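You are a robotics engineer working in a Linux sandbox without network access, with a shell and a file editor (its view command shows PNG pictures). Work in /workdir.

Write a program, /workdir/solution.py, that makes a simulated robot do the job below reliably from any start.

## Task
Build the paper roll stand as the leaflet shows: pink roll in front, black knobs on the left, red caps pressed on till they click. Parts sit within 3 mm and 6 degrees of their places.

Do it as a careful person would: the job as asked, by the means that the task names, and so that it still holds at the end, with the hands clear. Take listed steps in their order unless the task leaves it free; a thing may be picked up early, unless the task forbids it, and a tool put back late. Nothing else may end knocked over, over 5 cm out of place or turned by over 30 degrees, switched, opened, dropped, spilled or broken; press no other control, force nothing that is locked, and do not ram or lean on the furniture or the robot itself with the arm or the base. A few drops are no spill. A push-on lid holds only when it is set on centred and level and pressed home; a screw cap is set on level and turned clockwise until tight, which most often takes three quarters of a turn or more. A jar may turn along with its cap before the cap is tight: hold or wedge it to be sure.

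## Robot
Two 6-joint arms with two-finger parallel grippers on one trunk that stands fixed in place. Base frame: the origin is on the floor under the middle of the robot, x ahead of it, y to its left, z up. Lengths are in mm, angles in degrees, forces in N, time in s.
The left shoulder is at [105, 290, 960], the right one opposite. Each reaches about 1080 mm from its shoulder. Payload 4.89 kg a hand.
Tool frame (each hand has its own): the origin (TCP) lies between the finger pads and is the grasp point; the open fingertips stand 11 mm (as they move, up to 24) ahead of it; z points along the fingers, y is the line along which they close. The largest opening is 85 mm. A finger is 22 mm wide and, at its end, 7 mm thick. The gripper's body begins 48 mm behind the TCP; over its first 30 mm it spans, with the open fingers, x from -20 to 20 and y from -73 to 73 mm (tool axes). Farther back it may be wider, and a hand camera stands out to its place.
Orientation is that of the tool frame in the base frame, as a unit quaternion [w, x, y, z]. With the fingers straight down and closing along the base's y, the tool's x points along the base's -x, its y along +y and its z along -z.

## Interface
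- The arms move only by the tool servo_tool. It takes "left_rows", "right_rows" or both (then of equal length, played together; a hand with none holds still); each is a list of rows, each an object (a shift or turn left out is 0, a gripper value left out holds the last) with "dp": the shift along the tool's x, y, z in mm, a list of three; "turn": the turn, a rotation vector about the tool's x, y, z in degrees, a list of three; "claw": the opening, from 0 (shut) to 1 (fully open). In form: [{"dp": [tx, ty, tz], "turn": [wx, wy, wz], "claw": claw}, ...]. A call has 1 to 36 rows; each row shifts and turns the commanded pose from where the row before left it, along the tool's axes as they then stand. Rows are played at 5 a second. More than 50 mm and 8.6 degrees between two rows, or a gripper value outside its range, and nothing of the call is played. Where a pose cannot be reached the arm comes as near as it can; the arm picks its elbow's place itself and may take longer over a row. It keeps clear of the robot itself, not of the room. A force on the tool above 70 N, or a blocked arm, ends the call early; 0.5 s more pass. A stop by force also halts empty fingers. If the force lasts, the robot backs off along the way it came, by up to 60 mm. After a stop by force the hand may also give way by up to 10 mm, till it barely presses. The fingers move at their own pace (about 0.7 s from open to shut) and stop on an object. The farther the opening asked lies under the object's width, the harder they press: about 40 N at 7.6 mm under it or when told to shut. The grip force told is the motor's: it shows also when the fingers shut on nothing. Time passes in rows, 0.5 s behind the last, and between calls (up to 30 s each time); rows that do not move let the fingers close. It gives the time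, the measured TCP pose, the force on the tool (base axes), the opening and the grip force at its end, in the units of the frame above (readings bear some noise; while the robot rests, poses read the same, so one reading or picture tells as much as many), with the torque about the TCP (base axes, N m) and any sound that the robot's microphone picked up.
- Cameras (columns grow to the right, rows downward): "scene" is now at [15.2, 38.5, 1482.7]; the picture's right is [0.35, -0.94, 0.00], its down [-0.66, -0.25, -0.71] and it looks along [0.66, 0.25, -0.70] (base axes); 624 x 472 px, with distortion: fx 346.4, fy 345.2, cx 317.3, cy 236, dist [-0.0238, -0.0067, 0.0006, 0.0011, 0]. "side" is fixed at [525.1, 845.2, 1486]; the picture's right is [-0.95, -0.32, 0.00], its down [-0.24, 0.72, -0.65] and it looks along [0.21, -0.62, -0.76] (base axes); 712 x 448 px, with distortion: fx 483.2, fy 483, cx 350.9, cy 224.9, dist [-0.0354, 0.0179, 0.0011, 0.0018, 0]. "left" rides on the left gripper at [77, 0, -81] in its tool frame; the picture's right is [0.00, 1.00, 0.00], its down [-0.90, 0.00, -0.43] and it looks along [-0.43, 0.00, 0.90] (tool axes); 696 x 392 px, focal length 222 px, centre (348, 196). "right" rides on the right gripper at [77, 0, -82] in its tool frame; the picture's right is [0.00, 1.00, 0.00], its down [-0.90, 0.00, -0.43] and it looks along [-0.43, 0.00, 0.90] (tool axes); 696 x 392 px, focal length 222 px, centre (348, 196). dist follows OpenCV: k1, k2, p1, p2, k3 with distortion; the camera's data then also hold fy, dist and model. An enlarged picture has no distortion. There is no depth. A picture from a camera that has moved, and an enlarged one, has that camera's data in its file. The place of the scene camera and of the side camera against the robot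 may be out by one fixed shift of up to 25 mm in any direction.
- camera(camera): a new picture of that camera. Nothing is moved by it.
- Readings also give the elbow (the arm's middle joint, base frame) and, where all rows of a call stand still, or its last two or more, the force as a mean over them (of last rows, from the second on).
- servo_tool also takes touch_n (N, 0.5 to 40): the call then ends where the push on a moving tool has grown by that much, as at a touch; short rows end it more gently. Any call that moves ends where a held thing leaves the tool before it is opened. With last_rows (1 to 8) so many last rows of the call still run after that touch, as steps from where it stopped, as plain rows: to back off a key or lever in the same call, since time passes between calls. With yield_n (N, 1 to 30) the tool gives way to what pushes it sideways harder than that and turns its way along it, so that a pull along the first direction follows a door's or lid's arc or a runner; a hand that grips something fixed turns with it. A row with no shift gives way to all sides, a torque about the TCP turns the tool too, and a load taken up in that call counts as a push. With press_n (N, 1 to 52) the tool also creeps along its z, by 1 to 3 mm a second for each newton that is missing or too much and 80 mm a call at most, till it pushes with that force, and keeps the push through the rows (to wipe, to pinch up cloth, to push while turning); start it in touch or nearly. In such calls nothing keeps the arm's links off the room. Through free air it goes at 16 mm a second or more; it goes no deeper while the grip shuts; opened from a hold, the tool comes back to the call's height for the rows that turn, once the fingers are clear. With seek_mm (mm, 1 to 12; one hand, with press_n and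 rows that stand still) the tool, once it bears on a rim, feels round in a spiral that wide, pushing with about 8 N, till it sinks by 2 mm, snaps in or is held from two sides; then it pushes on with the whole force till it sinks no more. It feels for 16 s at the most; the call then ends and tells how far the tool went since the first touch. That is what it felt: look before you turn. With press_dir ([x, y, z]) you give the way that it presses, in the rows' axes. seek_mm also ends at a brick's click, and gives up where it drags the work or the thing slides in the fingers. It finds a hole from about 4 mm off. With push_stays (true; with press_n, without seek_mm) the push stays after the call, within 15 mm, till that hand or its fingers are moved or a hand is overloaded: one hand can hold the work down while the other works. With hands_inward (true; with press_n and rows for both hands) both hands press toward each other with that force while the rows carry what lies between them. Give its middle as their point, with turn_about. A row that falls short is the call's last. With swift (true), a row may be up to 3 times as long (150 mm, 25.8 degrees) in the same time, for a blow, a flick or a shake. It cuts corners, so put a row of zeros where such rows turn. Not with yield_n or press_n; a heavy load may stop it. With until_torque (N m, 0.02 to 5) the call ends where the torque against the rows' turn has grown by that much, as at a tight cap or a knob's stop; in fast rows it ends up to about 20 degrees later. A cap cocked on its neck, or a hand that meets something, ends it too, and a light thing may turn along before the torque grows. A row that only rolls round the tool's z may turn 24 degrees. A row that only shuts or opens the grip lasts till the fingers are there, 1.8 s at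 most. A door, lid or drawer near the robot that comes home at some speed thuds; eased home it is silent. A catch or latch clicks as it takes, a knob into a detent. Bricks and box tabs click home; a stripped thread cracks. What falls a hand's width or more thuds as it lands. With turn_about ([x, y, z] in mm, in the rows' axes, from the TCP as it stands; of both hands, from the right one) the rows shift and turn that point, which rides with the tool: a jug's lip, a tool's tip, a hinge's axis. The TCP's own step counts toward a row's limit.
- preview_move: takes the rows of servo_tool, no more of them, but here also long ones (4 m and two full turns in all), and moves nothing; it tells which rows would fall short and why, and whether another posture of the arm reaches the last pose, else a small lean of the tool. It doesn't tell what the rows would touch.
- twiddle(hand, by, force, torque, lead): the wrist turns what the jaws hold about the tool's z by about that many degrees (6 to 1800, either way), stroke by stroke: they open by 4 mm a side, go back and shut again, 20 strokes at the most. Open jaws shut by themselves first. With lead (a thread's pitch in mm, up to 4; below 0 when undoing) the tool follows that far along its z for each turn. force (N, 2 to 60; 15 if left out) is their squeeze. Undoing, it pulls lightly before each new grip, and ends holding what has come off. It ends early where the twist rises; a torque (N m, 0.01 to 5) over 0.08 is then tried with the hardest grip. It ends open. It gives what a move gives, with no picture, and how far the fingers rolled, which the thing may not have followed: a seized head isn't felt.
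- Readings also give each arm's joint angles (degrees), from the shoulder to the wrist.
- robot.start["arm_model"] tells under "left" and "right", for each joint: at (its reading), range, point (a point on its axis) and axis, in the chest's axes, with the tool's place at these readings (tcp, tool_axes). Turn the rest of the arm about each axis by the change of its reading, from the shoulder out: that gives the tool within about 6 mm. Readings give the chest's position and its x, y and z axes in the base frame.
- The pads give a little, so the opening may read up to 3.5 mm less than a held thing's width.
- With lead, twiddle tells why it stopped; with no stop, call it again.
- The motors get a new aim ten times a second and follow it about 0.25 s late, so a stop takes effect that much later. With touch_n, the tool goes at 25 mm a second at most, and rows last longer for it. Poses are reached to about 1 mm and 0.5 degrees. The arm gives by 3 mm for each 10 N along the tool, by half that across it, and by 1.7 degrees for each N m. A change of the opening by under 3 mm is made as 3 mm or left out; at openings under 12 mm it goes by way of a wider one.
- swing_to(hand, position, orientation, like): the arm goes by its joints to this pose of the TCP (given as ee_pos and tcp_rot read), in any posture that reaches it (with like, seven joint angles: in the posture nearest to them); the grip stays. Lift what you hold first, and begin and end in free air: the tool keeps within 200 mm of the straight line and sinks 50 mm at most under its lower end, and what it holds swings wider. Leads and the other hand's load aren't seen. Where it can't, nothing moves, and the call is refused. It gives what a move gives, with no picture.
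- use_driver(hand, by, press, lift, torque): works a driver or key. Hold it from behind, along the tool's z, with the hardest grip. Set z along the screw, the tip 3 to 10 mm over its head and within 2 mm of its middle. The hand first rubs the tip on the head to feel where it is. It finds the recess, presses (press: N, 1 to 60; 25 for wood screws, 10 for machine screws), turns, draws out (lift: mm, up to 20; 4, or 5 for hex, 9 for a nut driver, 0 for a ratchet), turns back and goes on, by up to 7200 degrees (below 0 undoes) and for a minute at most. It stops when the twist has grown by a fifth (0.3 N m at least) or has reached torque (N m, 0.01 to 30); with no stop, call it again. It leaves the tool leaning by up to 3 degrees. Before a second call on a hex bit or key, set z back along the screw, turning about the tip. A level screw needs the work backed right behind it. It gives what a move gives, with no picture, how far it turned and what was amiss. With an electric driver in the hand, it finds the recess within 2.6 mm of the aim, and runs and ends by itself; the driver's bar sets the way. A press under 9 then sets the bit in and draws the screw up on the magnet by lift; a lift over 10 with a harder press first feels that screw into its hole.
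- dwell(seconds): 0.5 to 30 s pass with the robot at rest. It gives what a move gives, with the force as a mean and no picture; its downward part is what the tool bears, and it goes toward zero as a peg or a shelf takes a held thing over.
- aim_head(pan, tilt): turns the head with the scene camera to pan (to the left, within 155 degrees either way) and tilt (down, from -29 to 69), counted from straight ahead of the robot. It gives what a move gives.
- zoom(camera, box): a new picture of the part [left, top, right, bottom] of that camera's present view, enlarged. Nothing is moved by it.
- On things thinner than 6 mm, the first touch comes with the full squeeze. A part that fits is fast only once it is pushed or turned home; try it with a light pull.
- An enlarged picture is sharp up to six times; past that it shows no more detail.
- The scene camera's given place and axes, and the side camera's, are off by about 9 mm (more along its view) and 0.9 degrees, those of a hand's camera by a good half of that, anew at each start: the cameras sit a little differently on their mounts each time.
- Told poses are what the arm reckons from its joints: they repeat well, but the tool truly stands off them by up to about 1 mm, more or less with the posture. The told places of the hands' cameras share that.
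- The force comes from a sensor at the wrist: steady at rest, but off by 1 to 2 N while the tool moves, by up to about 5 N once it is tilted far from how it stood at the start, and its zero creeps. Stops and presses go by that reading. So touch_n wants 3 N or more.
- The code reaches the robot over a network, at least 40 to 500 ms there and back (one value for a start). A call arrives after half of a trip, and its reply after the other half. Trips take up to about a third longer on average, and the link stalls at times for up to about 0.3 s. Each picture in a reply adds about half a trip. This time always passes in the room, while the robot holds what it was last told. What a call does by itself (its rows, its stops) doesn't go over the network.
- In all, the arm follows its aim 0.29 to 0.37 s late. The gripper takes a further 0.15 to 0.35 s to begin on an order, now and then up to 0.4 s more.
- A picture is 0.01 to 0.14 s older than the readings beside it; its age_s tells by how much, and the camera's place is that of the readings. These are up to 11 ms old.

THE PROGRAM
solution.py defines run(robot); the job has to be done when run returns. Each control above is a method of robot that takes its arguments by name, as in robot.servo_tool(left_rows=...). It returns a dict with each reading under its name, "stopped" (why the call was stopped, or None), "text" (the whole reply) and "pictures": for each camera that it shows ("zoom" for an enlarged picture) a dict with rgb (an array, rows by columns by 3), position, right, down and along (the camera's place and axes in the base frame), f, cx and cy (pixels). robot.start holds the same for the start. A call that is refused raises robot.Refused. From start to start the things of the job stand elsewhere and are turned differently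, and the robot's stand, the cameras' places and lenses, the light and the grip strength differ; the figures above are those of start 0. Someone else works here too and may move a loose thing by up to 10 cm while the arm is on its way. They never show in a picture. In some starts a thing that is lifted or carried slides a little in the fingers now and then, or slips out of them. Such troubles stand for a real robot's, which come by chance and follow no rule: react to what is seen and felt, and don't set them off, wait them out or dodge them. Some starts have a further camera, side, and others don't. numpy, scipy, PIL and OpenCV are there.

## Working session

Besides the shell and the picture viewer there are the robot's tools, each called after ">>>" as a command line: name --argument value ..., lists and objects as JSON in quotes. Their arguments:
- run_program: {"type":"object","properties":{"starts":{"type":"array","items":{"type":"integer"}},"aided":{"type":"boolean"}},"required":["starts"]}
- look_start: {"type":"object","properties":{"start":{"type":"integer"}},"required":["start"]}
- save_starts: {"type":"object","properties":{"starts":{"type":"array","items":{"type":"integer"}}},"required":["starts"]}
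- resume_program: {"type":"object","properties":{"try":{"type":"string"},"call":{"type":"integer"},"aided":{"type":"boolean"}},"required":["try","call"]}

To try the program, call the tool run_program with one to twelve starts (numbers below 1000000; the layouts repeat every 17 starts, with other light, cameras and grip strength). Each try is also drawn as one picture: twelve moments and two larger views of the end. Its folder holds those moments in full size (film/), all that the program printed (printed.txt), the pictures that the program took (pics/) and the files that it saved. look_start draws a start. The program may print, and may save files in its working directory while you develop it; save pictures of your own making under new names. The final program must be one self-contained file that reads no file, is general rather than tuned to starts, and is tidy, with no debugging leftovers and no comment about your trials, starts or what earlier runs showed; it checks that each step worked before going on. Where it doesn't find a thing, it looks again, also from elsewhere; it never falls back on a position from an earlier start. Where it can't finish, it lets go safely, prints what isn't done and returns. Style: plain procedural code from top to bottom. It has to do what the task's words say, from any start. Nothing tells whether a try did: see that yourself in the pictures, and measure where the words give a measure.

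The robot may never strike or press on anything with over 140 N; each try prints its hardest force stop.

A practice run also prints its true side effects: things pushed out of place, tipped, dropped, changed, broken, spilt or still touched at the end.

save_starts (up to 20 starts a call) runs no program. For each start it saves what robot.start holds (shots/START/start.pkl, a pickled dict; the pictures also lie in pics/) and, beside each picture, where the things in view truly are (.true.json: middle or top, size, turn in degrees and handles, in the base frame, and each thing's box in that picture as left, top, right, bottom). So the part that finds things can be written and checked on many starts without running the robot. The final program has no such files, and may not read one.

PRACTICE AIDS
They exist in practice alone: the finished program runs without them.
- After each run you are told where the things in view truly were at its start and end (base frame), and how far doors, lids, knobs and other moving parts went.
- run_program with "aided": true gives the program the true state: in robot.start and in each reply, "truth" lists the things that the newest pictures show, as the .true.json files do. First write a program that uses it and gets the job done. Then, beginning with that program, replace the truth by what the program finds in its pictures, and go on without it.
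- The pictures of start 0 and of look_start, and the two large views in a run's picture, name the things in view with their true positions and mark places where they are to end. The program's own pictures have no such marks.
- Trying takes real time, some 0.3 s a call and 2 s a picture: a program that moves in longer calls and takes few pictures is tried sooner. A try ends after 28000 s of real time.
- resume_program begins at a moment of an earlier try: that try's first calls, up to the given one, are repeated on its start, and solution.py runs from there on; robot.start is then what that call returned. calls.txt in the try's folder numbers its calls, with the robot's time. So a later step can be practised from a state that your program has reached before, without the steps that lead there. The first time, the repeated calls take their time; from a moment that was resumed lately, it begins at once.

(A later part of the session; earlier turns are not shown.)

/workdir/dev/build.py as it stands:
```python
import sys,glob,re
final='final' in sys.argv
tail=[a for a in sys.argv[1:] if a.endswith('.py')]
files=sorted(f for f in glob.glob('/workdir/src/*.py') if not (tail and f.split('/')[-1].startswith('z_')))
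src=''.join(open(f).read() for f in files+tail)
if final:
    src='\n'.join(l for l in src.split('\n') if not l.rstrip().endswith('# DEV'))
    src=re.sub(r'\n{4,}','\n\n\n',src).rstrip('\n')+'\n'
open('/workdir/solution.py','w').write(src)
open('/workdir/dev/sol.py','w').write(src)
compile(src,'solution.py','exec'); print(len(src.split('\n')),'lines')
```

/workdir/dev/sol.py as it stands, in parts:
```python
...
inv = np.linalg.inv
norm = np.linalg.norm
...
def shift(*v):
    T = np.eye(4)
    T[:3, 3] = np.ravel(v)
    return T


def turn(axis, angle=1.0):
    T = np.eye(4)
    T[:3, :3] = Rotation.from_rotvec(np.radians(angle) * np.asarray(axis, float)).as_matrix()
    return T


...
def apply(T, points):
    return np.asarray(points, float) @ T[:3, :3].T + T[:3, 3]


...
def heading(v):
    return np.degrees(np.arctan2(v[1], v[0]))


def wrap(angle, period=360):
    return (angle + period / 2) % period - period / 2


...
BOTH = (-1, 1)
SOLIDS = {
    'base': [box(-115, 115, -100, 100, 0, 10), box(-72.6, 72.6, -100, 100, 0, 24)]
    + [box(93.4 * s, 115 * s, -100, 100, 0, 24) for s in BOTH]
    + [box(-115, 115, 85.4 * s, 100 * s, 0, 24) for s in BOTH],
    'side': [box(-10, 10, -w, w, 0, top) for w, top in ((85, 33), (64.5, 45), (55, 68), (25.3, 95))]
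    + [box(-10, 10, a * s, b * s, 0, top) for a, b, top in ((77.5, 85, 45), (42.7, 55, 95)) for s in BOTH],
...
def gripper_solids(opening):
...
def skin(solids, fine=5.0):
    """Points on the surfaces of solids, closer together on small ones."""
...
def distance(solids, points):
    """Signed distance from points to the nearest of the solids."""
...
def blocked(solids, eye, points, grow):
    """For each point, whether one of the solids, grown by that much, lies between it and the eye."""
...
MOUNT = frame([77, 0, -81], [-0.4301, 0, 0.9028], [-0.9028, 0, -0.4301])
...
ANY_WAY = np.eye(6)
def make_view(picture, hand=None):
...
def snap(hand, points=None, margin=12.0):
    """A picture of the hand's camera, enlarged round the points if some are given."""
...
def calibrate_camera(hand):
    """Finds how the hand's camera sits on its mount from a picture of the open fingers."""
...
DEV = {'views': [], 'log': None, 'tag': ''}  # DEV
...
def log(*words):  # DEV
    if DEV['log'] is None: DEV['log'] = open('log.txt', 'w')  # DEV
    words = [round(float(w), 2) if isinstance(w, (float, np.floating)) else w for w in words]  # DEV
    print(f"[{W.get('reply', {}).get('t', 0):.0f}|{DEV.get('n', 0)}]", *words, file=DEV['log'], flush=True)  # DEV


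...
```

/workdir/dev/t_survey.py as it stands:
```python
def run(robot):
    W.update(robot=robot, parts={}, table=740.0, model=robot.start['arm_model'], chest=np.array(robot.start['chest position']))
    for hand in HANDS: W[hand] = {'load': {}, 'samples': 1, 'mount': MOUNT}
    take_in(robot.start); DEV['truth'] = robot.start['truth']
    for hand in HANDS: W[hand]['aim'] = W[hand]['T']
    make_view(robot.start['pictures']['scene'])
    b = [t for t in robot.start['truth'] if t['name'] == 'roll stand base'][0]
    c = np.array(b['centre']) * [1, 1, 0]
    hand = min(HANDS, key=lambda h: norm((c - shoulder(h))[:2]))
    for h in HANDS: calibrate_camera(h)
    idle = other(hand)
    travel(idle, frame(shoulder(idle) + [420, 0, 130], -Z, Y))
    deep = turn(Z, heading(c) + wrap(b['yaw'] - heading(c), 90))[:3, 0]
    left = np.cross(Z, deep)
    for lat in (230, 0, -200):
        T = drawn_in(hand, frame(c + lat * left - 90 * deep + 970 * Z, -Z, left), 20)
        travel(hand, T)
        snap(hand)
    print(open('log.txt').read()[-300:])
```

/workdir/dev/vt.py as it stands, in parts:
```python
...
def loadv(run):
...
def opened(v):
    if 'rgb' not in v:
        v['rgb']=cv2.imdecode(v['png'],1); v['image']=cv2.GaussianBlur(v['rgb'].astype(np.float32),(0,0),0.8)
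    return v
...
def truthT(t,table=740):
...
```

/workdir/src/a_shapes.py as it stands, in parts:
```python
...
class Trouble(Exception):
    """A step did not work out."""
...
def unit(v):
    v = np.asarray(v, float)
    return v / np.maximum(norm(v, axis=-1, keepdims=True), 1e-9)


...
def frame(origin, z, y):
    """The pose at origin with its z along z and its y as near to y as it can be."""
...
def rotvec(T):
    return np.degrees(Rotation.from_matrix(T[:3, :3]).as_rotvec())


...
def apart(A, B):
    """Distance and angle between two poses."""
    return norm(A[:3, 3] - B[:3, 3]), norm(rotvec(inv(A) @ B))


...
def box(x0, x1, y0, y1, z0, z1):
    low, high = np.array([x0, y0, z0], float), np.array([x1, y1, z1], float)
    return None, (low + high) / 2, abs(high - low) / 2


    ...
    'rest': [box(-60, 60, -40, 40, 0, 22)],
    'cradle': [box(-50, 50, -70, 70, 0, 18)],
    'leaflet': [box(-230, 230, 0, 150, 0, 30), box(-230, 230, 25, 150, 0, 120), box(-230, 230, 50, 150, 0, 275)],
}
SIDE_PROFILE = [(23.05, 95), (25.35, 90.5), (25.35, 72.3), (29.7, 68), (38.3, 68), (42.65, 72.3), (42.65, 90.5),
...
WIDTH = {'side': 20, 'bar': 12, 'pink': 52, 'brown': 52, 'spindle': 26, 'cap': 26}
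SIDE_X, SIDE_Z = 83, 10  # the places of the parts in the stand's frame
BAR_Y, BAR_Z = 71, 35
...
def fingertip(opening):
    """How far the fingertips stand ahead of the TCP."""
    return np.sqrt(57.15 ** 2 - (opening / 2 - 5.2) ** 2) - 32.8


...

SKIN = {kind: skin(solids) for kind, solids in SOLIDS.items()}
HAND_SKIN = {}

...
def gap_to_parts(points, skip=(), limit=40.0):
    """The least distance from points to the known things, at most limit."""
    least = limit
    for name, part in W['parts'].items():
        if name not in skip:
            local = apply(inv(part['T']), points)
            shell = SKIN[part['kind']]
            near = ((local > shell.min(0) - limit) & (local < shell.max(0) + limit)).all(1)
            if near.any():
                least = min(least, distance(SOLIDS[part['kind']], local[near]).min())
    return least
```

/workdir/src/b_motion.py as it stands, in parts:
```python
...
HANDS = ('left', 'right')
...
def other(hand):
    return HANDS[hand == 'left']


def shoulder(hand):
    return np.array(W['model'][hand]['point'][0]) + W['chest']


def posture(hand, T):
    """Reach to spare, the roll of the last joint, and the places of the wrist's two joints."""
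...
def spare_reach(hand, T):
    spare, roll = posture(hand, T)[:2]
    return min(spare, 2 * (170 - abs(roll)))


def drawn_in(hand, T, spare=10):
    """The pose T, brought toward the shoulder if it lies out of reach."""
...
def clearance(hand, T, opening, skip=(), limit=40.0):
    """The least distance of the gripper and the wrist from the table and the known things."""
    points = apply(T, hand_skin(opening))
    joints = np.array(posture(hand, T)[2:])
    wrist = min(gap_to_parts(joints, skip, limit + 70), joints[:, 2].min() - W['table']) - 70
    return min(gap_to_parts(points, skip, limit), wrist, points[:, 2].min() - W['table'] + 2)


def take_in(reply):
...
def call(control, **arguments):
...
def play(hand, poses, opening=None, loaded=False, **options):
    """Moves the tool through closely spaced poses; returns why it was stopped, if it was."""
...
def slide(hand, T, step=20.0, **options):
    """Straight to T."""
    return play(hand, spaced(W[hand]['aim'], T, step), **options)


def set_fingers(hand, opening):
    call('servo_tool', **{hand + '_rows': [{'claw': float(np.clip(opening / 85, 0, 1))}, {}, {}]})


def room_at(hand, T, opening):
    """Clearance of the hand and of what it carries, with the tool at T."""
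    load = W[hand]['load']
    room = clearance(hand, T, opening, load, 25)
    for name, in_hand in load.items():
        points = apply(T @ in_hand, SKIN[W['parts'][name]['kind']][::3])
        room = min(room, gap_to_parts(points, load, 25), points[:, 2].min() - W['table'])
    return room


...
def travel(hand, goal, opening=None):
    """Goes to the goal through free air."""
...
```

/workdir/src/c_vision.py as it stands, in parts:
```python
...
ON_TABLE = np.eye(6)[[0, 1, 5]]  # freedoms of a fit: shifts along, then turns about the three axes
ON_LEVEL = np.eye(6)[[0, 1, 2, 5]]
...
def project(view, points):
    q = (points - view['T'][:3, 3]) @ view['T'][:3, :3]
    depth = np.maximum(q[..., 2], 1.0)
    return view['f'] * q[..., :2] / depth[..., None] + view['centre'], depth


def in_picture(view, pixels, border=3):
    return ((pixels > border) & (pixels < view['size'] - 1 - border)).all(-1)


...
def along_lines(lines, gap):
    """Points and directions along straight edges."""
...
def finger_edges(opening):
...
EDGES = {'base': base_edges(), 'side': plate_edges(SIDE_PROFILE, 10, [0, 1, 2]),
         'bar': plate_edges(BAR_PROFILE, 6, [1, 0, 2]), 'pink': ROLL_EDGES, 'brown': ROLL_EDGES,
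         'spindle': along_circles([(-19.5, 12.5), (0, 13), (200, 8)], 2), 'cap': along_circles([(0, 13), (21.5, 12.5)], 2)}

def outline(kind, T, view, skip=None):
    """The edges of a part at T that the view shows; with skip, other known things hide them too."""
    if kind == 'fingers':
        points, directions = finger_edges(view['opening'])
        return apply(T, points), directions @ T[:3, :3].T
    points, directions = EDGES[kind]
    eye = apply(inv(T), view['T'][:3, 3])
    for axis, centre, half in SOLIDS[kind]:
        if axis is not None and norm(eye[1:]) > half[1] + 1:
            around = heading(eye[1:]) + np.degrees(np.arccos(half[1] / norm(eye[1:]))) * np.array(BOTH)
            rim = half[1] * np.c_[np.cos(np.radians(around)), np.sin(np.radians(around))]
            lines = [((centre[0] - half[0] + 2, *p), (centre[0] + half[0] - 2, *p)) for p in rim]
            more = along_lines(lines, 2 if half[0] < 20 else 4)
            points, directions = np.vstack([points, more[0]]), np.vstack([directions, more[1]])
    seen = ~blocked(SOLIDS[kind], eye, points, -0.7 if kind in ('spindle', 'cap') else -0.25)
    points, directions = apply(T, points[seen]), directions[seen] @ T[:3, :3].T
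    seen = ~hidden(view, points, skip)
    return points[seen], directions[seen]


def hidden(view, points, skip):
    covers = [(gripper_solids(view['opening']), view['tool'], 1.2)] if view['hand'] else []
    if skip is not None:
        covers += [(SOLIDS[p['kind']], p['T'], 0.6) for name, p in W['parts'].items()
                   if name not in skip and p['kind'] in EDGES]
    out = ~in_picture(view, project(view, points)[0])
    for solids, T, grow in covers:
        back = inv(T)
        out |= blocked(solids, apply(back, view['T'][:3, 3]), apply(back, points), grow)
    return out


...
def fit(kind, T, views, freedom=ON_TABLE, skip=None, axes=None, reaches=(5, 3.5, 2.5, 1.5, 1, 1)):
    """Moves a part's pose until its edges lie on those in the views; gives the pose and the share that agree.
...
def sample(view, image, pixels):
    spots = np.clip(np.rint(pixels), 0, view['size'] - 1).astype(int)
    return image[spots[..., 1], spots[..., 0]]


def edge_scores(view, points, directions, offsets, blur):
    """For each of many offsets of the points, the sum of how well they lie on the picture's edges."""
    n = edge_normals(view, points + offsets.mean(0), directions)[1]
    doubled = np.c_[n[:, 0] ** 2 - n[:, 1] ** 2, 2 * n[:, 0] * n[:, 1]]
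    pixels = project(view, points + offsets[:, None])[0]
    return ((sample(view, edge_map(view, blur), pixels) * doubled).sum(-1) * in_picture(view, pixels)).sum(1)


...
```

View /workdir/pics/a.png

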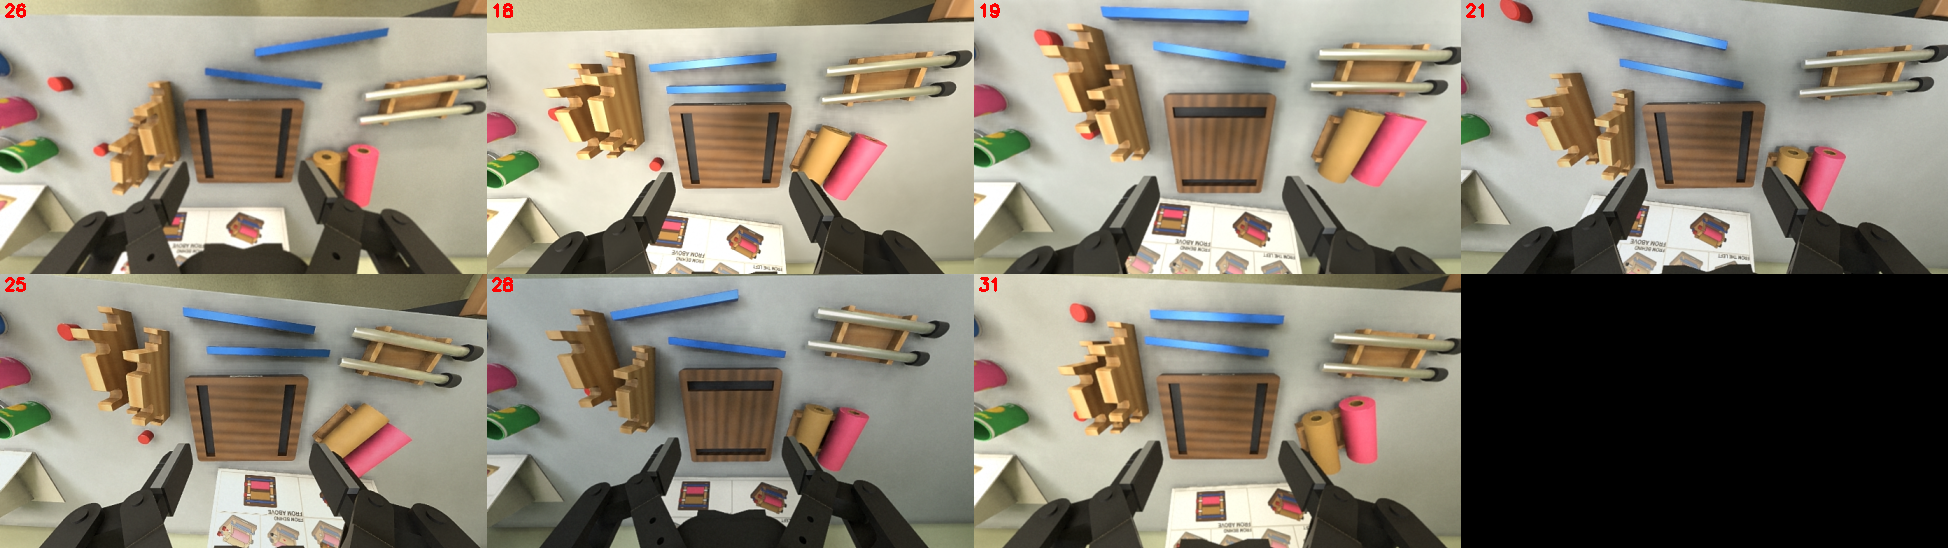

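```bash
cd /workdir; cat > src/d_search.py <<'E'
# ---------------------------------------------------------------- finding the parts

COLOURS = {  # hue from, hue to, least saturation, with the table taken as grey
    'base': (8, 40, 0.22), 'side': (22, 46, 0.25), 'brown': (22, 46, 0.3), 'bar': (195, 240, 0.3),
    'pink': (318, 358, 0.3), 'cap': (-9, 14, 0.38)}
CORE = {  # points well inside a part, where a picture must show its colour; the first is its middle
    'base': [(x, y, 24) for x in (0, -55, 55) for y in (0, -80, 80)],
    'side': [(0, 0, 47), (0, 0, 85)] + [(0, y * s, z) for y, z in ((72, 15), (40, 12), (45, 58)) for s in BOTH],
    'bar': [(x, 0, 13) for x in (0, -98, 98, -60, 60, -30, 30)],
    'pink': [(0, 0, 0)] + [(x, y, 0) for x in (-45, 45, 0) for y in (-17, 17)],
    'spindle': [(-10, 0, 0), (-10, 6, 0), (-10, -6, 0), (-14, 0, 0)],
    'cap': [(11, 0, 0), (16, 0, 0), (6, 0, 0), (11, 6, 0), (11, -6, 0), (11, 0, 6), (11, 0, -6)]}
CORE['brown'] = CORE['pink']
LIES = {  # the ways a part can rest on the table, each with the turn after which it looks the same
    'base': [(np.eye(4), 180)],
    'side': [(np.eye(4), 180), (shift(0, 0, 10) @ turn(Y, 90), 360)],
    'bar': [(np.eye(4), 180), (shift(0, 0, 6) @ turn(X, 90), 360), (shift(0, 0, 22) @ turn(X, 180), 180)],
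    'pink': [(shift(0, 0, 33), 180), (shift(0, 0, 26), 180)],
    'spindle': [(shift(0, 0, 22), 360), (shift(0, 0, 13) @ turn(Y, 1.4), 360)],
    'cap': [(turn(Y, -90), 1), (shift(0, 0, 13), 180)]}
LIES['brown'] = LIES['pink']
GOOD_FIT = {'base': 0.5, 'side': 0.45, 'bar': 0.5, 'pink': 0.45, 'brown': 0.45, 'spindle': 0.5, 'cap': 0.5}


def table_white(views):
    """The colour of the bare table in a camera's pictures: the middle one of their dull pixels."""
    colours = np.vstack([v['image'][:int(0.7 * v['size'][1]):4, ::4].reshape(-1, 3) for v in views]) + 1
    white = np.median(colours, 0)
    for _ in range(2):
        balanced = colours / white
        dull = (balanced.min(1) > 0.82 * balanced.max(1)) & (balanced.min(1) > 0.6)
        white = np.median(colours[dull], 0) if dull.any() else white
    return white


def gripper_mask(view):
    if 'gripper' not in view:
        view['gripper'] = np.zeros(view['size'][::-1], np.uint8)
        for solid in gripper_solids(view['opening']) if view['hand'] else []:
            pixels, depth = project(view, apply(view['tool'], skin([solid], 10)))
            if (depth > 8).sum() > 2:
                hull = cv2.convexHull(np.rint(pixels[depth > 8]).astype(np.int32))
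                cv2.fillConvexPoly(view['gripper'], hull, 1)
    return view['gripper'] > 0


def colour_map(view, kind):
    """1 where the picture has the part's colour, -1 where it shows bare table, else 0."""
    if ('colour', kind) not in view:
        white = view['white'] if 'white' in view else W[view['hand']]['white']
        hue, strength, value = cv2.split(cv2.cvtColor(view['image'] / white.astype(np.float32), cv2.COLOR_RGB2HSV))
        if kind == 'spindle':
            own = (value < 0.62) & (strength < 0.3)
        else:
            low, high, least = COLOURS[kind]
            own = ((hue - low) % 360 < high - low) & (strength > least) & (value > 0.25)
        bare = (strength < 0.16) & (value > 0.7)
        view['colour', kind] = (own.astype(np.int8) - bare) * ~gripper_mask(view)
    return view['colour', kind]


def colour_at(view, kind, points):
    pixels = project(view, points)[0]
    return sample(view, colour_map(view, kind), pixels) * in_picture(view, pixels)


def colour_agrees(kind, T, views):
    marks = np.array([colour_at(view, kind, apply(T, CORE[kind])) for view in views])
    return (marks > 0).any(0).mean() > 0.55 and (marks < 0).mean() < 0.15


def is_taken(points, skip):
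    taken = np.zeros(len(points), bool)
    for name, part in W['parts'].items():
        if name not in skip and part['kind'] in EDGES:
            taken |= distance(SOLIDS[part['kind']], apply(inv(part['T']), points)) < 2
    return taken


def guesses(kind, views, middle, radius, lie, skip, step):
    """Likely poses of a part that rests in the given way, best first."""
    rest, period = lie
    rest = shift(-apply(rest, CORE[kind][0]) * [1, 1, 0]) @ rest
    grid = np.arange(-radius, radius + 1, step)
    spots = np.stack(np.meshgrid(middle[0] + grid, middle[1] + grid, [W['table']]), -1).reshape(-1, 3)
    middles = spots + apply(rest, CORE[kind][0])
    marks = np.array([colour_at(view, kind, middles) for view in views])
    likely = np.flatnonzero((marks > 0).any(0) & (marks >= 0).all(0))
    spots = spots[likely[~is_taken(middles[likely], skip)]]
    found = []
    for yaw in np.arange(0, period, 1.5 if kind == 'spindle' else 3):
        T = turn(Z, yaw) @ rest
        alive, misses = spots, np.zeros(len(spots))
        for point in apply(T, CORE[kind][1:]):
            marks = np.array([colour_at(view, kind, alive + point) for view in views])
            misses = misses + ~(marks > 0).any(0) + 2 * (marks < 0).any(0)
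            alive, misses = alive[misses < 3], misses[misses < 3]
        cells = np.floor(alive[:, :2] / 140) @ [1, 100]
        for cell in np.unique(cells):
            group = alive[cells == cell]
            centre = group.mean(0)
            score, count = np.zeros(len(group)), 0
            for view in views:
                points, directions = own_edges(kind, shift(centre) @ T, view)
                pixels = project(view, points)[0]
                keep = np.flatnonzero(in_picture(view, pixels) & ~sample(view, gripper_mask(view), pixels))
                keep = keep[::1 + len(points) // 110]
                if len(keep):
                    score += edge_scores(view, points[keep], directions[keep], group - centre, 1.4)
                    count += len(keep)
            found += [(score[k] / (count + 50), shift(group[k]) @ T) for k in np.argsort(-score)[:3]]
    chosen = []
    for _, T in sorted(found, key=lambda item: -item[0])[:400]:
        if len(chosen) < 10 and all(norm(apply(T, CORE[kind]) - apply(C, CORE[kind]), axis=1).max() > 9 for C in chosen):
            chosen.append(T)
    return chosen


def search(kind, names, views, middle, radius, lies=None, step=3.0):
    """Looks for the named parts of one kind; those that it finds are entered, and their names given."""
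    for name in names:
        W['parts'].pop(name, None)
    freedom = ON_LEVEL if kind in ('pink', 'brown') else ON_TABLE
    poses = [T for lie in lies or LIES[kind][:1] for T in guesses(kind, views, middle, radius, lie, (), step)]
    done = []
    for name in names:
        poses = [T for T in poses if not is_taken(apply(T, CORE[kind]), ()).any()]
        fits = [fit(kind, T, views, freedom, ()) for T in poses]
        fits = [(T, agree) for T, agree in fits
                if colour_agrees(kind, T, views) and not is_taken(apply(T, CORE[kind]), ()).any()]
        T, agree = max(fits, key=lambda result: result[1], default=(None, 0))
        log('search', name, T if T is None else T[:3, 3], np.sort([f[1] for f in fits])[::-1][:10])  # DEV
        if agree < GOOD_FIT[kind]:
            break
        W['parts'][name] = {'kind': kind, 'T': T}
        done.append(name)
    return done


E
python - <<'E'
s=open('/workdir/src/c_vision.py').read()
old=s[s.index("def outline("):s.index("def hidden(")]
new='''def own_edges(kind, T, view):
    """The edges of a part at T that face the camera: points on them and their directions."""
    points, directions = EDGES[kind]
    eye = apply(inv(T), view['T'][:3, 3])
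    for axis, centre, half in SOLIDS[kind]:
        if axis is not None and norm(eye[1:]) > half[1] + 1:
            around = np.arctan2(eye[2], eye[1]) + np.arccos(half[1] / norm(eye[1:])) * np.array(BOTH)
            rim = half[1] * np.c_[np.cos(around), np.sin(around)]
            lines = [((centre[0] - half[0] + 2, *p), (centre[0] + half[0] - 2, *p)) for p in rim]
            more = along_lines(lines, 2 if half[0] < 20 else 4)
            points, directions = np.vstack([points, more[0]]), np.vstack([directions, more[1]])
    seen = ~blocked(SOLIDS[kind], eye, points, -0.7 if kind in ('spindle', 'cap') else -0.25)
    return apply(T, points[seen]), directions[seen] @ T[:3, :3].T


def outline(kind, T, view, skip=None):
    """The edges of a part at T that the view shows; with skip, the other known parts hide them too."""
    if kind == 'fingers':
        points, directions = finger_edges(view['opening'])
        return apply(T, points), directions @ T[:3, :3].T
    points, directions = own_edges(kind, T, view)
    seen = ~hidden(view, points, skip)
    return points[seen], directions[seen]


'''
open('/workdir/src/c_vision.py','w').write(s.replace(old,new))
E
python dev/build.py dev/t_survey.py
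cat > dev/t1.py <<'E'
from vt import *
import time
runs=sorted(glob.glob('/workdir/runs/00[78]_*'))
sol.log=lambda *a: print('     ',*a) if 'v' in sys.argv else None
for r in runs:
    V=[opened(v) for v in loadv(r)]
    tr={}
    for v in V:
        for t in v['truth']:
            k,T=truthT(t)
            if k: tr[k,tuple(t['centre'])]=T
    W=sol.W; W.update(parts={},table=740.)
    V[0]['white']=table_white(V[:1]); t0=time.time()
    search('base',['base'],V[:1],[500,0],700,step=6)
    B=[T for (k,c),T in tr.items() if k=='base'][0]
    out=[f"scene {norm(W['parts']['base']['T'][:3,3]-B[:3,3]):.0f}" if W['parts'] else 'scene FAIL', f'{time.time()-t0:.1f}s']
    views=V[3:]; W[views[0]['hand']]={'white':table_white(views)}
    for kind,names in (('base',['base']),('bar',['b1','b2']),('pink',['pink']),('side',['s1','s2']),('brown',['brown']),('spindle',['x1','x2']),('cap',['c1','c2'])):
        t0=time.time(); got=search(kind,names,views,B[:3,3],450)
        for n in names:
            if n not in got: out.append(n+' MISSING'); continue
            T=W['parts'][n]['T']
            e=min(((norm(T[:3,3]-G[:3,3]),wrap(heading(T[:3,0])-heading(G[:3,0]),180)) for (k,c),G in tr.items() if k==kind))
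            out.append(f'{n} {e[0]:.1f}/{e[1]*(kind!="cap"):.1f}')
        out.append(f'({time.time()-t0:.0f}s)')
    print(r[-2:],*out,flush=True)
    if 'v' in sys.argv: break
E
cd dev; python t1.py v; python t1.py
```

```text
822 lines
      search base [ 720.39 -466.79  740.  ] [0.84 0.84 0.83 0.83 0.83 0.76 0.48 0.47 0.46 0.34]
      search base [ 698.83 -474.92  740.  ] [0.77 0.76 0.63 0.31 0.31 0.29 0.28 0.27 0.23 0.21]
      search b1 [ 625.68 -352.21  740.  ] [0.8  0.77 0.75 0.73 0.24 0.22 0.18]
      search b2 [ 647.17 -251.24  740.  ] [0.77 0.73 0.22 0.18]
      search pink [ 933.87 -337.04  774.39] [0.73 0.73 0.73 0.28 0.27 0.24 0.23 0.23 0.22 0.2 ]
      search s1 [ 555.18 -551.27  740.  ] [0.6  0.58 0.39 0.35 0.34 0.33 0.26 0.24]
      search s2 [ 547.24 -643.97  740.  ] [0.69 0.43]
      search brown [ 893.43 -399.85  774.61] [0.79 0.78 0.78 0.62 0.59 0.4  0.34 0.32 0.27]
      search x1 [902.06 -81.17 762.  ] [0.59 0.57 0.42 0.39 0.31 0.31 0.23]
      search x2 [ 939.39 -111.18  762.  ] [0.57 0.42 0.39 0.31 0.23]
      search c1 [ 366.19 -629.35  740.  ] [0.62 0.61 0.47 0.43 0.36 0.36]
      search c2 [ 483.32 -710.25  740.  ] [0.61 0.47 0.43 0.36 0.36]
26 scene 23 3.2s base 1.1/-0.3 (2s) b1 0.9/-0.3 b2 1.1/0.2 (0s) pink 1.3/0.2 (1s) s1 0.7/0.4 s2 1.3/-0.2 (6s) brown 0.7/0.0 (6s) x1 2.0/0.6 x2 1.6/-0.5 (18s) c1 1.0/-0.0 c2 2.8/0.0 (1s)
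26 scene 23 3.0s base 1.1/-0.3 (1s) b1 0.9/-0.3 b2 1.1/0.2 (0s) pink 1.3/0.2 (1s) s1 0.7/0.4 s2 1.3/-0.2 (5s) brown 0.7/0.0 (5s) x1 2.0/0.6 x2 1.6/-0.5 (17s) c1 1.0/-0.0 c2 2.8/0.0 (1s)
18 scene 29 0.8s base 0.8/0.4 (2s) b1 0.3/0.4 b2 0.7/0.0 (0s) pink 1.6/-0.2 (1s) s1 0.8/0.0 s2 1.0/-0.2 (4s) brown 0.8/-0.1 (5s) x1 0.8/0.2 x2 1.8/-0.8 (15s) c1 0.5/0.0 c2 0.8/0.0 (0s)
19 scene 54 0.4s base 2.2/-0.3 (1s) b1 1.2/0.5 b2 2.1/-0.7 (0s) pink 1.7/0.0 (1s) s1 1.3/-0.1 s2 1.3/-0.0 (3s) brown 1.6/-0.2 (4s) x1 0.9/-0.8 x2 1.1/0.2 (14s) c1 1.5/-0.0 c2 2.8/-0.0 (0s)
21 scene 17 0.6s base 0.3/0.3 (1s) b1 0.5/0.3 b2 0.3/0.5 (0s) pink 1.1/-0.1 (1s) s1 0.6/0.4 s2 0.3/0.0 (5s) brown 0.8/-0.2 (4s) x1 1.4/0.5 x2 1.1/-0.4 (15s) c1 0.9/-0.0 c2 0.1/-0.0 (1s)
25 scene 14 0.5s base 0.3/0.4 (1s) b1 0.4/0.5 b2 0.8/-0.1 (0s) pink 1.2/-0.2 (1s) s1 0.5/-0.2 s2 0.8/-0.2 (4s) brown 1.0/-0.3 (5s) x1 1.5/0.6 x2 0.9/-0.4 (15s) c1 0.8/0.0 c2 1.0/-0.0 (0s)
28 scene 26 2.4s base 0.2/-0.2 (2s) b1 0.4/0.1 b2 0.2/-0.3 (1s) pink 1.0/0.4 (1s) s1 0.6/0.0 s2 0.5/0.0 (5s) brown 0.9/0.4 (5s) x1 1.0/-0.2 x2 MISSING (16s) c1 0.5/-0.0 c2 0.5/-0.0 (0s)
31 scene 20 0.6s base 0.5/0.1 (1s) b1 0.9/0.4 b2 0.9/-0.1 (0s) pink 1.5/0.4 (1s) s1 0.7/-0.3 s2 1.2/0.4 (4s) brown 1.7/0.3 (5s) x1 2.1/-0.8 x2 0.7/0.1 (16s) c1 0.4/0.0 c2 2.2/-0.0 (0s)
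```

```bash
cd /workdir; python - <<'E'
s=open('src/d_search.py').read()
s=s.replace("""        cells = np.floor(alive[:, :2] / 140)""","""        for x in (15, 60, 100, 140, 185) if kind == 'spindle' else ():
            alive = alive[np.any([colour_at(view, kind, alive + apply(T, [x, 0, 0])) < 0 for view in views], 0)]
        cells = np.floor(alive[:, :2] / 140)""")
s=s.replace("""        bare = (strength < 0.16) & (value > 0.7)
""","""        bare = (strength < (0.25 if kind == 'spindle' else 0.16)) & (value > 0.7)
""")
open('src/d_search.py','w').write(s)
s=open('src/a_shapes.py').read()
s=s.replace("""    'cradle': [box(-50, 50, -70, 70, 0, 18)],
    'leaflet': [box(-230, 230, 0, 150, 0, 30), box(-230, 230, 25, 150, 0, 120), box(-230, 230, 50, 150, 0, 275)],
""","""    'cradle': [box(-50, 50, -72, 72, 0, 20)],
    'leaflet': [box(-400, 400, 15 * k, 200, 0, 45 * (k + 1)) for k in range(6)],
    'neighbours': [box(0, 300, -300, 300, 0, 100)],
""")
s=s.replace("SKIN = {kind: skin(solids) for kind, solids in SOLIDS.items()}","SKIN = {kind: skin(solids) for kind, solids in SOLIDS.items()}\nBOUNDS = {kind: (points.min(0), points.max(0)) for kind, points in SKIN.items()}")
s=s.replace("""            shell = SKIN[part['kind']]
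            near = ((local > shell.min(0) - limit) & (local < shell.max(0) + limit)).all(1)
""","""            low, high = BOUNDS[part['kind']]
            near = ((local > low - least) & (local < high + least)).all(1) if least > 0 else np.ones(len(local), bool)
""")
open('src/a_shapes.py','w').write(s)
s=open('src/b_motion.py').read()
s=s.replace("gap_to_parts(points, load, 25), points[:, 2].min()","gap_to_parts(points, [*load, 'leaflet'], 25), points[:, 2].min()")
open('src/b_motion.py','w').write(s)
E
cat > src/e_looking.py <<'E'
# ---------------------------------------------------------------- keeping track of the parts

KIT = (('base', ['base']), ('bar', ['bar 1', 'bar 2']), ('pink', ['pink roll']), ('side', ['side 1', 'side 2']),
       ('brown', ['brown roll']), ('spindle', ['spindle 1', 'spindle 2']), ('cap', ['cap 1', 'cap 2']))
KIND = {name: kind for kind, names in KIT for name in names}


def pose_of(name):
    return W['parts'][name]['T']


def middle_of(name):
    return apply(pose_of(name), np.mean(BOUNDS[KIND[name]], 0))


def set_stand(T):
    """Enters a new pose of the base; the parts that are built in go along."""
    change = T @ inv(pose_of('base'))
    for name in ['base', *W['built']]:
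        W['parts'][name]['T'] = change @ pose_of(name)


def view_pose(hand, target, height, aside=0.0):
    """A free pose of the hand whose camera looks down at the target from about that height."""
    out = unit((target - shoulder(hand)) * [1, 1, 0])
    for lift, lean, swing in itertools.product((0, 50, 110), (0, 12, 25, 38), (0, -35, 35)):
        ahead = turn(Z, aside + swing)[:3, :3] @ out
        across = np.cross(Z, ahead)
        T = turn(np.cross(Z, out), -lean) @ frame([0, 0, 0], -Z, across)
        sight = T[:3, :3] @ unit([-0.25, 0, 1])
        T[:3, 3] = target - sight * (height + lift) / -sight[2] - T[:3, :3] @ MOUNT[:3, 3]
        if spare_reach(hand, T) > 10 and clearance(hand, T, 85, W[hand]['load']) > 20:
            return T
    raise Trouble(f'the {hand} hand has no place to look from')


def look_from_above(hand, target, height, aside=0.0):
    travel(hand, view_pose(hand, np.asarray(target, float), height, aside), 85)
    return snap(hand)


def track(name, views, freedom=ON_TABLE):
    """Corrects a part's pose from the views; false if it is not seen near where it was."""
    kind = KIND[name]
    skip = [name, *W['built']] if name == 'base' and False else [name]
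    T, agree = fit(kind, pose_of(name), views, freedom, skip, shift(middle_of(name)))
    log('track', name, (inv(pose_of(name)) @ T)[:3, 3], rotvec(inv(pose_of(name)) @ T), agree, 'view', views[0].get('id'))  # DEV
    if agree < GOOD_FIT[kind] or norm(apply(T, CORE[kind]) - apply(pose_of(name), CORE[kind]), axis=1).max() > 12:
        return False
    if name == 'base':
        set_stand(T)
    else:
        W['parts'][name]['T'] = T
    return True


def track_in_hand(hand, name, views):
    """Measures how a part lies between the fingers."""
    arm, kind = W[hand], KIND[name]
    T, agree = fit(kind, pose_of(name), views, np.eye(6)[[0, 2, 4]], [name], arm['T'])
    change = inv(arm['T']) @ T @ inv(arm['load'][name])
    log('in hand', name, change[:3, 3], rotvec(change), agree, 'view', views[0].get('id'))  # DEV
    T6, a6 = fit(kind, T, views, ANY_WAY, [name], arm['T'], (1.5, 1, 1)); c6 = inv(arm['T']) @ T6 @ inv(arm['load'][name]); log('   6dof', c6[:3, 3], rotvec(c6), a6)  # DEV
    for held in arm['load']:
        arm['load'][held] = change @ arm['load'][held]
        W['parts'][held]['T'] = arm['T'] @ arm['load'][held]
    return agree


def mark_surroundings():
    """Keeps the hands off the rests, the leaflet behind the base and whatever stands beside the kit."""
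    parts, table = W['parts'], W['table frame']
    for rest, names, height in (('rest', KIT[5][1], 22), ('cradle', ['pink roll', 'brown roll'], 35)):
        if rest not in parts and all(name in parts for name in names):
            middle = np.mean([middle_of(name) for name in names], 0)
            parts[rest] = {'kind': rest, 'T': shift(*middle[:2], W['table']) @ turn(Z, heading(pose_of(names[0])[:, 0]))}
    parts['leaflet'] = {'kind': 'leaflet', 'T': table @ shift(0, 140, 0)}
    points = np.vstack([apply(inv(table) @ p['T'], SKIN[p['kind']]) for p in parts.values() if p['kind'] in EDGES])
    low, high = W.get('extent', (points.min(0), points.max(0)))
    low, high = W['extent'] = np.minimum(low, points.min(0)), np.maximum(high, points.max(0))
    parts['things on the right'] = {'kind': 'neighbours', 'T': table @ shift(high[0] + 70, 0, 0)}
    parts['things on the left'] = {'kind': 'neighbours', 'T': table @ shift(low[0] - 120, 0, 0) @ turn(Z, 180)}


def label_brightness(T, views):
    """How much brighter the middle of the front face is than its flanks, in the view that shows it best."""
    patch = np.array([(x, -100, z) for x in np.arange(-24, 25, 4) for z in (14, 17, 20)], float)
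    best = None
    for view in views:
        spots = [apply(T, patch + [x, 0, 0]) for x in (0, -66, 66)]
        facing = unit(view['T'][:3, 3] - spots[0].mean(0)) @ -T[:3, 1]
        seen = ~hidden(view, spots[0], ['base'])
        if facing > 0.2 and seen.mean() > 0.5:
            blue = [sample(view, view['image'], project(view, s)[0])[:, 2] / W[view['hand']]['white'][2] for s in spots]
            best = max(best or (0, 0), (facing, np.percentile(blue[0][seen], 70) - np.median(blue[1:])))
    log('label', best)  # DEV
    return best and best[1]


def find_front(hand, views):
    """Turns the base's frame so that the face with the label is its front."""
    for attempt in range(4):
        stand = pose_of('base')
        marks = [label_brightness(stand @ turn(Z, a), views) for a in (0, 180)]
        for k in (0, 1):
            if marks[k] is not None and marks[k] > 0.15:
                return set_stand(stand @ turn(Z, 180 * k))
        if attempt > 0 and marks.count(None) == 1:
            return set_stand(stand @ turn(Z, 180 * marks.index(None)))
        unseen = [stand[:3, 3] + 230 * s * stand[:3, 1] for s, mark in zip(BOTH, marks) if mark is None or attempt > 1]
        spot = min(unseen or [stand[:3, 3]], key=lambda p: norm(p - shoulder(hand)))
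        views = views + [look_from_above(hand, spot, 230)]
    raise Trouble('the label on the base was not found')


def find_base_roughly():
    """The base as the head camera shows it, turning the head if need be."""
    picture = W['robot'].start['pictures']['scene']
    for pan in (None, 0, 40, -40, 80, -80):
        if pan is not None:
            call('aim_head', pan=pan, tilt=42)
            picture = call('camera', camera='scene')['pictures']['scene']
        view = make_view(picture)
        view['white'] = table_white([view])
        if search('base', ['base'], [view], [450, 0], 750, step=6):
            return W['parts'].pop('base')['T']
    raise Trouble('the base was not found')


def table_frame(base):
    """At the base, square to it, with y away from the robot."""
    away = heading(base[:3, 3])
    return shift(*base[:2, 3], W['table']) @ turn(Z, away + wrap(heading(base[:3, 0]) - away, 90) - 90)


def park(hand):
    travel(hand, frame(shoulder(hand) + [400, 0, 140], -Z, Y), 85)


def survey():
    """Finds the whole kit and gives the hand that is to build it."""
    rough = find_base_roughly()
    hand = min(HANDS, key=lambda h: norm(rough[:3, 3] - shoulder(h)))
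    park(other(hand))
    for h in HANDS:
        for _ in range(3):
            if calibrate_camera(h):
                break
            slide(h, shift(-40, 0, 20) @ W[h]['aim'])
        else:
            raise Trouble(f'the {h} camera does not show the fingers')
    table, views = table_frame(rough), []
    spots = [(-260, -100, 230), (0, -100, 230), (200, -100, 230)]
    for more in (spots, [(-330, -180, 220), (330, -180, 220)], [(-130, -220, 260), (130, -220, 260), (0, -30, 300)]):
        for spot in more:
            travel(hand, drawn_in(hand, frame(apply(table, spot), -Z, -table[:3, 0]), 20), 85)
            views.append(snap(hand))
        W[hand]['white'] = table_white(views)
        for kind, names in KIT:
            missing = [name for name in names if name not in W['parts']]
            if missing and search(kind, missing, views, table[:3, 3], 520) == ['base']:
                W['parts']['base']['T'] = fit('base', pose_of('base'), views, ON_LEVEL)[0]
                W['table'] = pose_of('base')[2, 3]
                log('table', W['table'])  # DEV
        if all(name in W['parts'] for name in KIND):
            break
    else:
        raise Trouble('not found: ' + ', '.join(name for name in KIND if name not in W['parts']))
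    for name in KIND:
        track(name, views, ON_LEVEL if 'roll' in name else ON_TABLE)
    W['table frame'] = table_frame(pose_of('base'))
    mark_surroundings()
    find_front(hand, views)
    return hand


E
cat > src/f_handling.py <<'E'
# ---------------------------------------------------------------- gripping, seating and dragging

def pinch(kind, pad_middle, z, y, cost):
    """A grip (the tool's pose in the part's frame) both ways round, by a spot 12 mm behind the fingertips."""
    origin = np.array(pad_middle, float) - unit(z) * (fingertip(WIDTH[kind]) - 12)
    return [(frame(origin, z, s * np.array(y, float)), cost) for s in BOTH]


def leaning(angle, toward):
    """Downward, leaning by that angle toward a level direction."""
    return np.sin(np.radians(angle)) * np.array(toward, float) - np.cos(np.radians(angle)) * Z


def side_grips():
    return [grip for lean in (0, -12, 12, -24, 24, -36, 36) for y in (0, -12, 12) for z, cost in ((76, 0), (84, 2))
            for grip in pinch('side', (0, y, z), leaning(lean, Y), X, abs(lean) / 8 + abs(y) / 6 + cost)]


def bar_grips():
    return [grip for lean in (0, -15, 15, -30, 30) for x in (0, -20, 20, -40, 40)
            for grip in pinch('bar', (x, 0, 16.5 + abs(lean) / 9), leaning(lean, X), Y, abs(lean) / 6 + abs(x) / 12)]


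def roll_grips(name):
    """Grips from above, however the roll is turned about its axis."""
    W['parts'][name]['T'] = shift(middle_of(name)) @ turn(Z, heading(pose_of(name)[:, 0]))
    return [(turn(X, swing) @ G, cost + abs(swing) / 5) for swing in (0, -10, 10, -20, 20)
            for lean in (0, -12, 12, -24, 24, -36, 36) for x in (0, -20, 20) for deep, extra in ((8, 0), (5, 2))
            for G, cost in pinch('pink', (x, 0, (12 - deep) * np.cos(np.radians(lean))), leaning(lean, X), Y,
                                 abs(lean) / 8 + abs(x) / 10 + extra)]


def spindle_grips(x):
    return [(turn(X, swing) @ G, cost + abs(swing) / 5) for swing in (0, -15, 15, -30, 30) for lean in (0, -15, 15, 30)
            for G, cost in pinch('spindle', (x, 0, 3), leaning(lean, X), Y, abs(lean) / 8)]


def cap_grips():
    """Grips at a slant, so that the cap can be taken standing and pressed on lying."""
    grips = []
    for slant, cost in ((40, 0), (30, 1.5), (50, 1.5)):
        sin, cos = np.sin(np.radians(slant)), np.cos(np.radians(slant))
        z = np.array([-cos, 0, -sin])
        pair = pinch('cap', np.array([3.5 + 11 * sin, 0, -11 * cos]) - 12 * z, z, Y, cost)
        grips += [(G, cost + 3 * (G[2, 0] < 0)) for G, cost in pair]
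    return grips


def reach_cost(hand, T, lift=45):
    """What it costs to work at T and just above it; infinite if that is out of reach."""
    spare, roll = posture(hand, T)[:2]
    spare = min(spare, posture(hand, shift(0, 0, lift) @ T)[0])
    if spare < 8 or abs(roll) > 160:
        return np.inf
    return max(0, 35 - spare) / 8 + max(0, abs(roll) - 100) / 20 + abs(roll) / 200


def choose_grip(hand, name, grips, goals, skip=(), starts=None):
    """The best grip that takes a part from where it lies to one of the goals: grip, start, goal and opening."""
    width, skip = WIDTH[KIND[name]], [name, *skip]
    options = []
    for G, cost in grips:
        takes = [(reach_cost(hand, T @ G), T) for T in starts or [pose_of(name)]]
        takes = [take for take in takes if take[0] < np.inf]
        puts = [(reach_cost(hand, T @ G) + extra, T) for T, extra in goals] if takes else []
        options += [(cost + a + b, G, start, goal) for a, start in takes for b, goal in puts if b < np.inf]
    best, known = (np.inf,), {}

    def room(T):
        key = T.round(2).tobytes()
        if key not in known:
            known[key] = clearance(hand, T, width + 5, skip, 8)
        return known[key]

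    for cost, G, start, goal in sorted(options, key=lambda option: option[0]):
        if cost > best[0]:
            break
        if room(start @ G) > -1 and room(goal @ G) > -1:
            cost += 2 * (max(0, 3 - room(start @ G)) + max(0, 2 - room(goal @ G)))
            if cost < best[0]:
                best = cost, G, start, goal, width + 5 + np.clip(room(start @ G) - 1, 0, 6)
    log('grip', name, len(options), *([best[0], best[1][:3, 3], 'z', (best[2] @ best[1])[:3, 2], 'room', room(best[2] @ best[1]), room(best[3] @ best[1])] if best[1:] else ['none']))  # DEV
    return best[1:] or None


def raised(hand, T, height):
    return drawn_in(hand, shift(0, 0, height) @ T, 3)


def close_on(hand, width):
    set_fingers(hand, max(0, width - 9))
    log('closed', W[hand]['opening'], 'F', W[hand]['force'], W['reply'][hand + '_grip_force'])  # DEV
    if not width - 4 < W[hand]['opening'] < width + 2:
        raise Trouble('the grip missed')


def let_go(hand, gap=6.0, height=50):
    """Opens the fingers a little and lifts them off."""
    set_fingers(hand, W[hand]['opening'] + gap)
    W[hand]['load'] = {}
    slide(hand, raised(hand, W[hand]['aim'], height), 15)


def pick_up(hand, name, plan, width=None, riders=()):
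    """Takes a part as plan() says, after a last look at it; gives the goal that the plan chose."""
    kind = KIND[name]
    for _ in range(5):
        choice = plan()
        if choice is None:
            raise Trouble(f'{name} cannot be gripped where it lies')
        G, start, goal, opening = choice
        W['parts'][name]['T'] = start
        travel(hand, raised(hand, start @ G, 55), 60 if kind in ('side', 'bar', 'spindle') else 85)
        if not track(name, [snap(hand)], ON_TABLE):
            find_again(hand, name)
        elif apart(start, pose_of(name))[0] < 4:
            break
    else:
        raise Trouble(f'{name} does not stay where it is seen')
    grip = pose_of(name) @ G
    slide(hand, raised(hand, grip, 42), opening=opening)
    if slide(hand, grip, 5, touch_n=6) and apart(W[hand]['T'], grip)[0] > 3:
        raise Trouble(f'the fingers met something on their way to {name}')
    close_on(hand, width or WIDTH[kind])
    in_hand = inv(W[hand]['T']) @ pose_of(name)
    centred = inv(G) @ inv(pose_of(name)) @ W[hand]['T']
    W[hand]['load'] = {held: shift(0, (inv(G) @ inv(in_hand))[1, 3], 0) @ inv(W[hand]['T']) @ pose_of(held)
                       for held in (name, *riders)}
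    before = W[hand]['force']  # DEV
    if slide(hand, raised(hand, grip, 40), 10):
        raise Trouble(f'{name} was lost while it was lifted')
    log('lifted', name, 'F', W[hand]['force'], W['reply'][hand + '_wrist_torque'])  # DEV
    return goal


def tool_for(hand, name, T):
    return T @ inv(W[hand]['load'][name])


def seat(hand, name, place, depth):
    """Lowers the held part by that depth into its place on the stand, feeling for the way in if need be."""
    def goal(height):
        return tool_for(hand, name, pose_of('base') @ shift(0, 0, height) @ place)

    travel(hand, goal(depth + 20))
    views = [snap(hand)]
    if not track('base', views):
        raise Trouble('the base has moved')
    track_in_hand(hand, name, views)
    slide(hand, goal(depth + 4), 10)
    slide(hand, goal(-2), 3, touch_n=5)
    log('seat', name, (inv(place) @ inv(pose_of('base')) @ pose_of(name))[:3, 3])  # DEV
    for _ in range(2):
        if (W[hand]['T'] - goal(0))[2, 3] < 2:
            return
        down = W[hand]['T'][:3, :3].T @ -Z
        play(hand, [W[hand]['aim']] * 3, press_n=10, seek_mm=4, press_dir=down.tolist())
        log('seek', name, (inv(place) @ inv(pose_of('base')) @ pose_of(name))[:3, 3])  # DEV
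    if (W[hand]['T'] - goal(0))[2, 3] > 2:
        raise Trouble(f'{name} does not go into its place')


def find_again(hand, name):
    raise Trouble(f'{name} is lost')


E
cat > dev/t_frame.py <<'E'
def start_up(robot):
    W.update(robot=robot, parts={}, built=[], table=740.0, model=robot.start['arm_model'], chest=np.array(robot.start['chest position']))
    for hand in HANDS: W[hand] = {'load': {}, 'samples': 1, 'mount': MOUNT}
    take_in(robot.start)
    for hand in HANDS: W[hand]['aim'] = W[hand]['T']

def build_in(hand, names, places, grips, depth):
    for place in places:
        goals = [(pose_of('base') @ place @ turn(Z, a), 0) for a in (0, 180)]
        for name in [n for n in names if n not in W['built']]:
            if choose_grip(hand, name, grips, goals): break
        goal = pick_up(hand, name, lambda: choose_grip(hand, name, grips, goals))
        local = place @ turn(Z, 0 if goal is goals[0][0] else 180)
        seat(hand, name, local, depth)
        let_go(hand)
        W['parts'][name]['T'] = pose_of('base') @ local
        W['built'].append(name)
        set_fingers(hand, 60)
        v = [snap(hand)]
        track('base', v); track(name, v, ANY_WAY)
        W['parts'][name]['T'] = pose_of('base') @ local

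def run(robot):
    start_up(robot)
    hand = survey()
    build_in(hand, ['side 1', 'side 2'], [shift(s * SIDE_X, 0, SIDE_Z) for s in BOTH], side_grips(), 14)
    build_in(hand, ['bar 1', 'bar 2'], [shift(0, s * BAR_Y, BAR_Z) for s in BOTH], bar_grips(), 20)
    pickle.dump({k: v for k, v in W.items() if k != 'robot'}, open('W.pkl', 'wb'))
E
python dev/build.py dev/t_frame.py
```

```text
1177 lines
```

>>> run_program --starts '[17]'

```text
start 17: the program ran to its end; ended at 152 s after 72 calls; force stops 0; side effects: none; picture: runs/009_start17/film.png
truly, at the start (base frame, mm): roll stand base middle [820.0, 215.0, 752.0], turned -91.0 degrees; slotted side middle [798.0, 38.0, 787.0], turned -98.0 degrees; notched bar middle [661.0, 184.0, 751.0], turned -91.0 degrees; slotted side middle [732.0, -10.0, 787.0], turned -90.0 degrees; notched bar middle [692.0, 220.0, 751.0], turned -90.0 degrees; pink bag paper roll middle [880.0, 499.0, 775.0], turned -114.0 degrees; spindle middle [652.0, 503.0, 762.0], turned 9.0 degrees; brown bag paper roll middle [849.0, 431.0, 775.0], turned -114.0 degrees; spindle middle [699.0, 511.0, 762.0], turned -170.0 degrees; spindle cap middle [680.0, -65.0, 751.0], turned -75.0 degrees; spindle cap middle [860.0, -48.0, 751.0], turned 64.0 degrees; spindle rest middle [675.0, 507.0, 751.0], turned 10.0 degrees; blue sleeve middle [667.0, -245.0, 774.0], turned -90.0 degrees; pink sleeve middle [755.0, -245.0, 774.0], turned -90.0 degrees; plain tube middle [667.0, -330.0, 787.0], turned -90.0 degrees
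truly, at the end (base frame, mm): roll stand base middle [820.0, 215.0, 752.0], turned -91.0 degrees; slotted side middle [822.0, 298.0, 797.0], turned -91.0 degrees; notched bar middle [892.0, 214.0, 786.0], turned -91.0 degrees; slotted side middle [819.0, 132.0, 797.0], turned -91.0 degrees; notched bar middle [750.0, 216.0, 786.0], turned -91.0 degrees; pink bag paper roll middle [880.0, 499.0, 775.0], turned -114.0 degrees; spindle middle [652.0, 503.0, 762.0], turned 9.0 degrees; brown bag paper roll middle [849.0, 431.0, 775.0], turned -114.0 degrees; spindle middle [699.0, 511.0, 762.0], turned -170.0 degrees; spindle cap middle [680.0, -65.0, 751.0], turned -75.0 degrees; spindle cap middle [860.0, -48.0, 751.0], turned 64.0 degrees; paper roll stand leaflet middle [1077.0, 161.0, 873.0], turned -96.0 degrees; roll cradle middle [865.0, 465.0, 750.0], turned -114.0 degrees; spindle rest middle [675.0, 507.0, 751.0], turned 10.0 degrees; plain tube middle [667.0, -330.0, 787.0], turned -90.0 degrees; blue sleeve middle [667.0, -245.0, 774.0], turned -90.0 degrees
```

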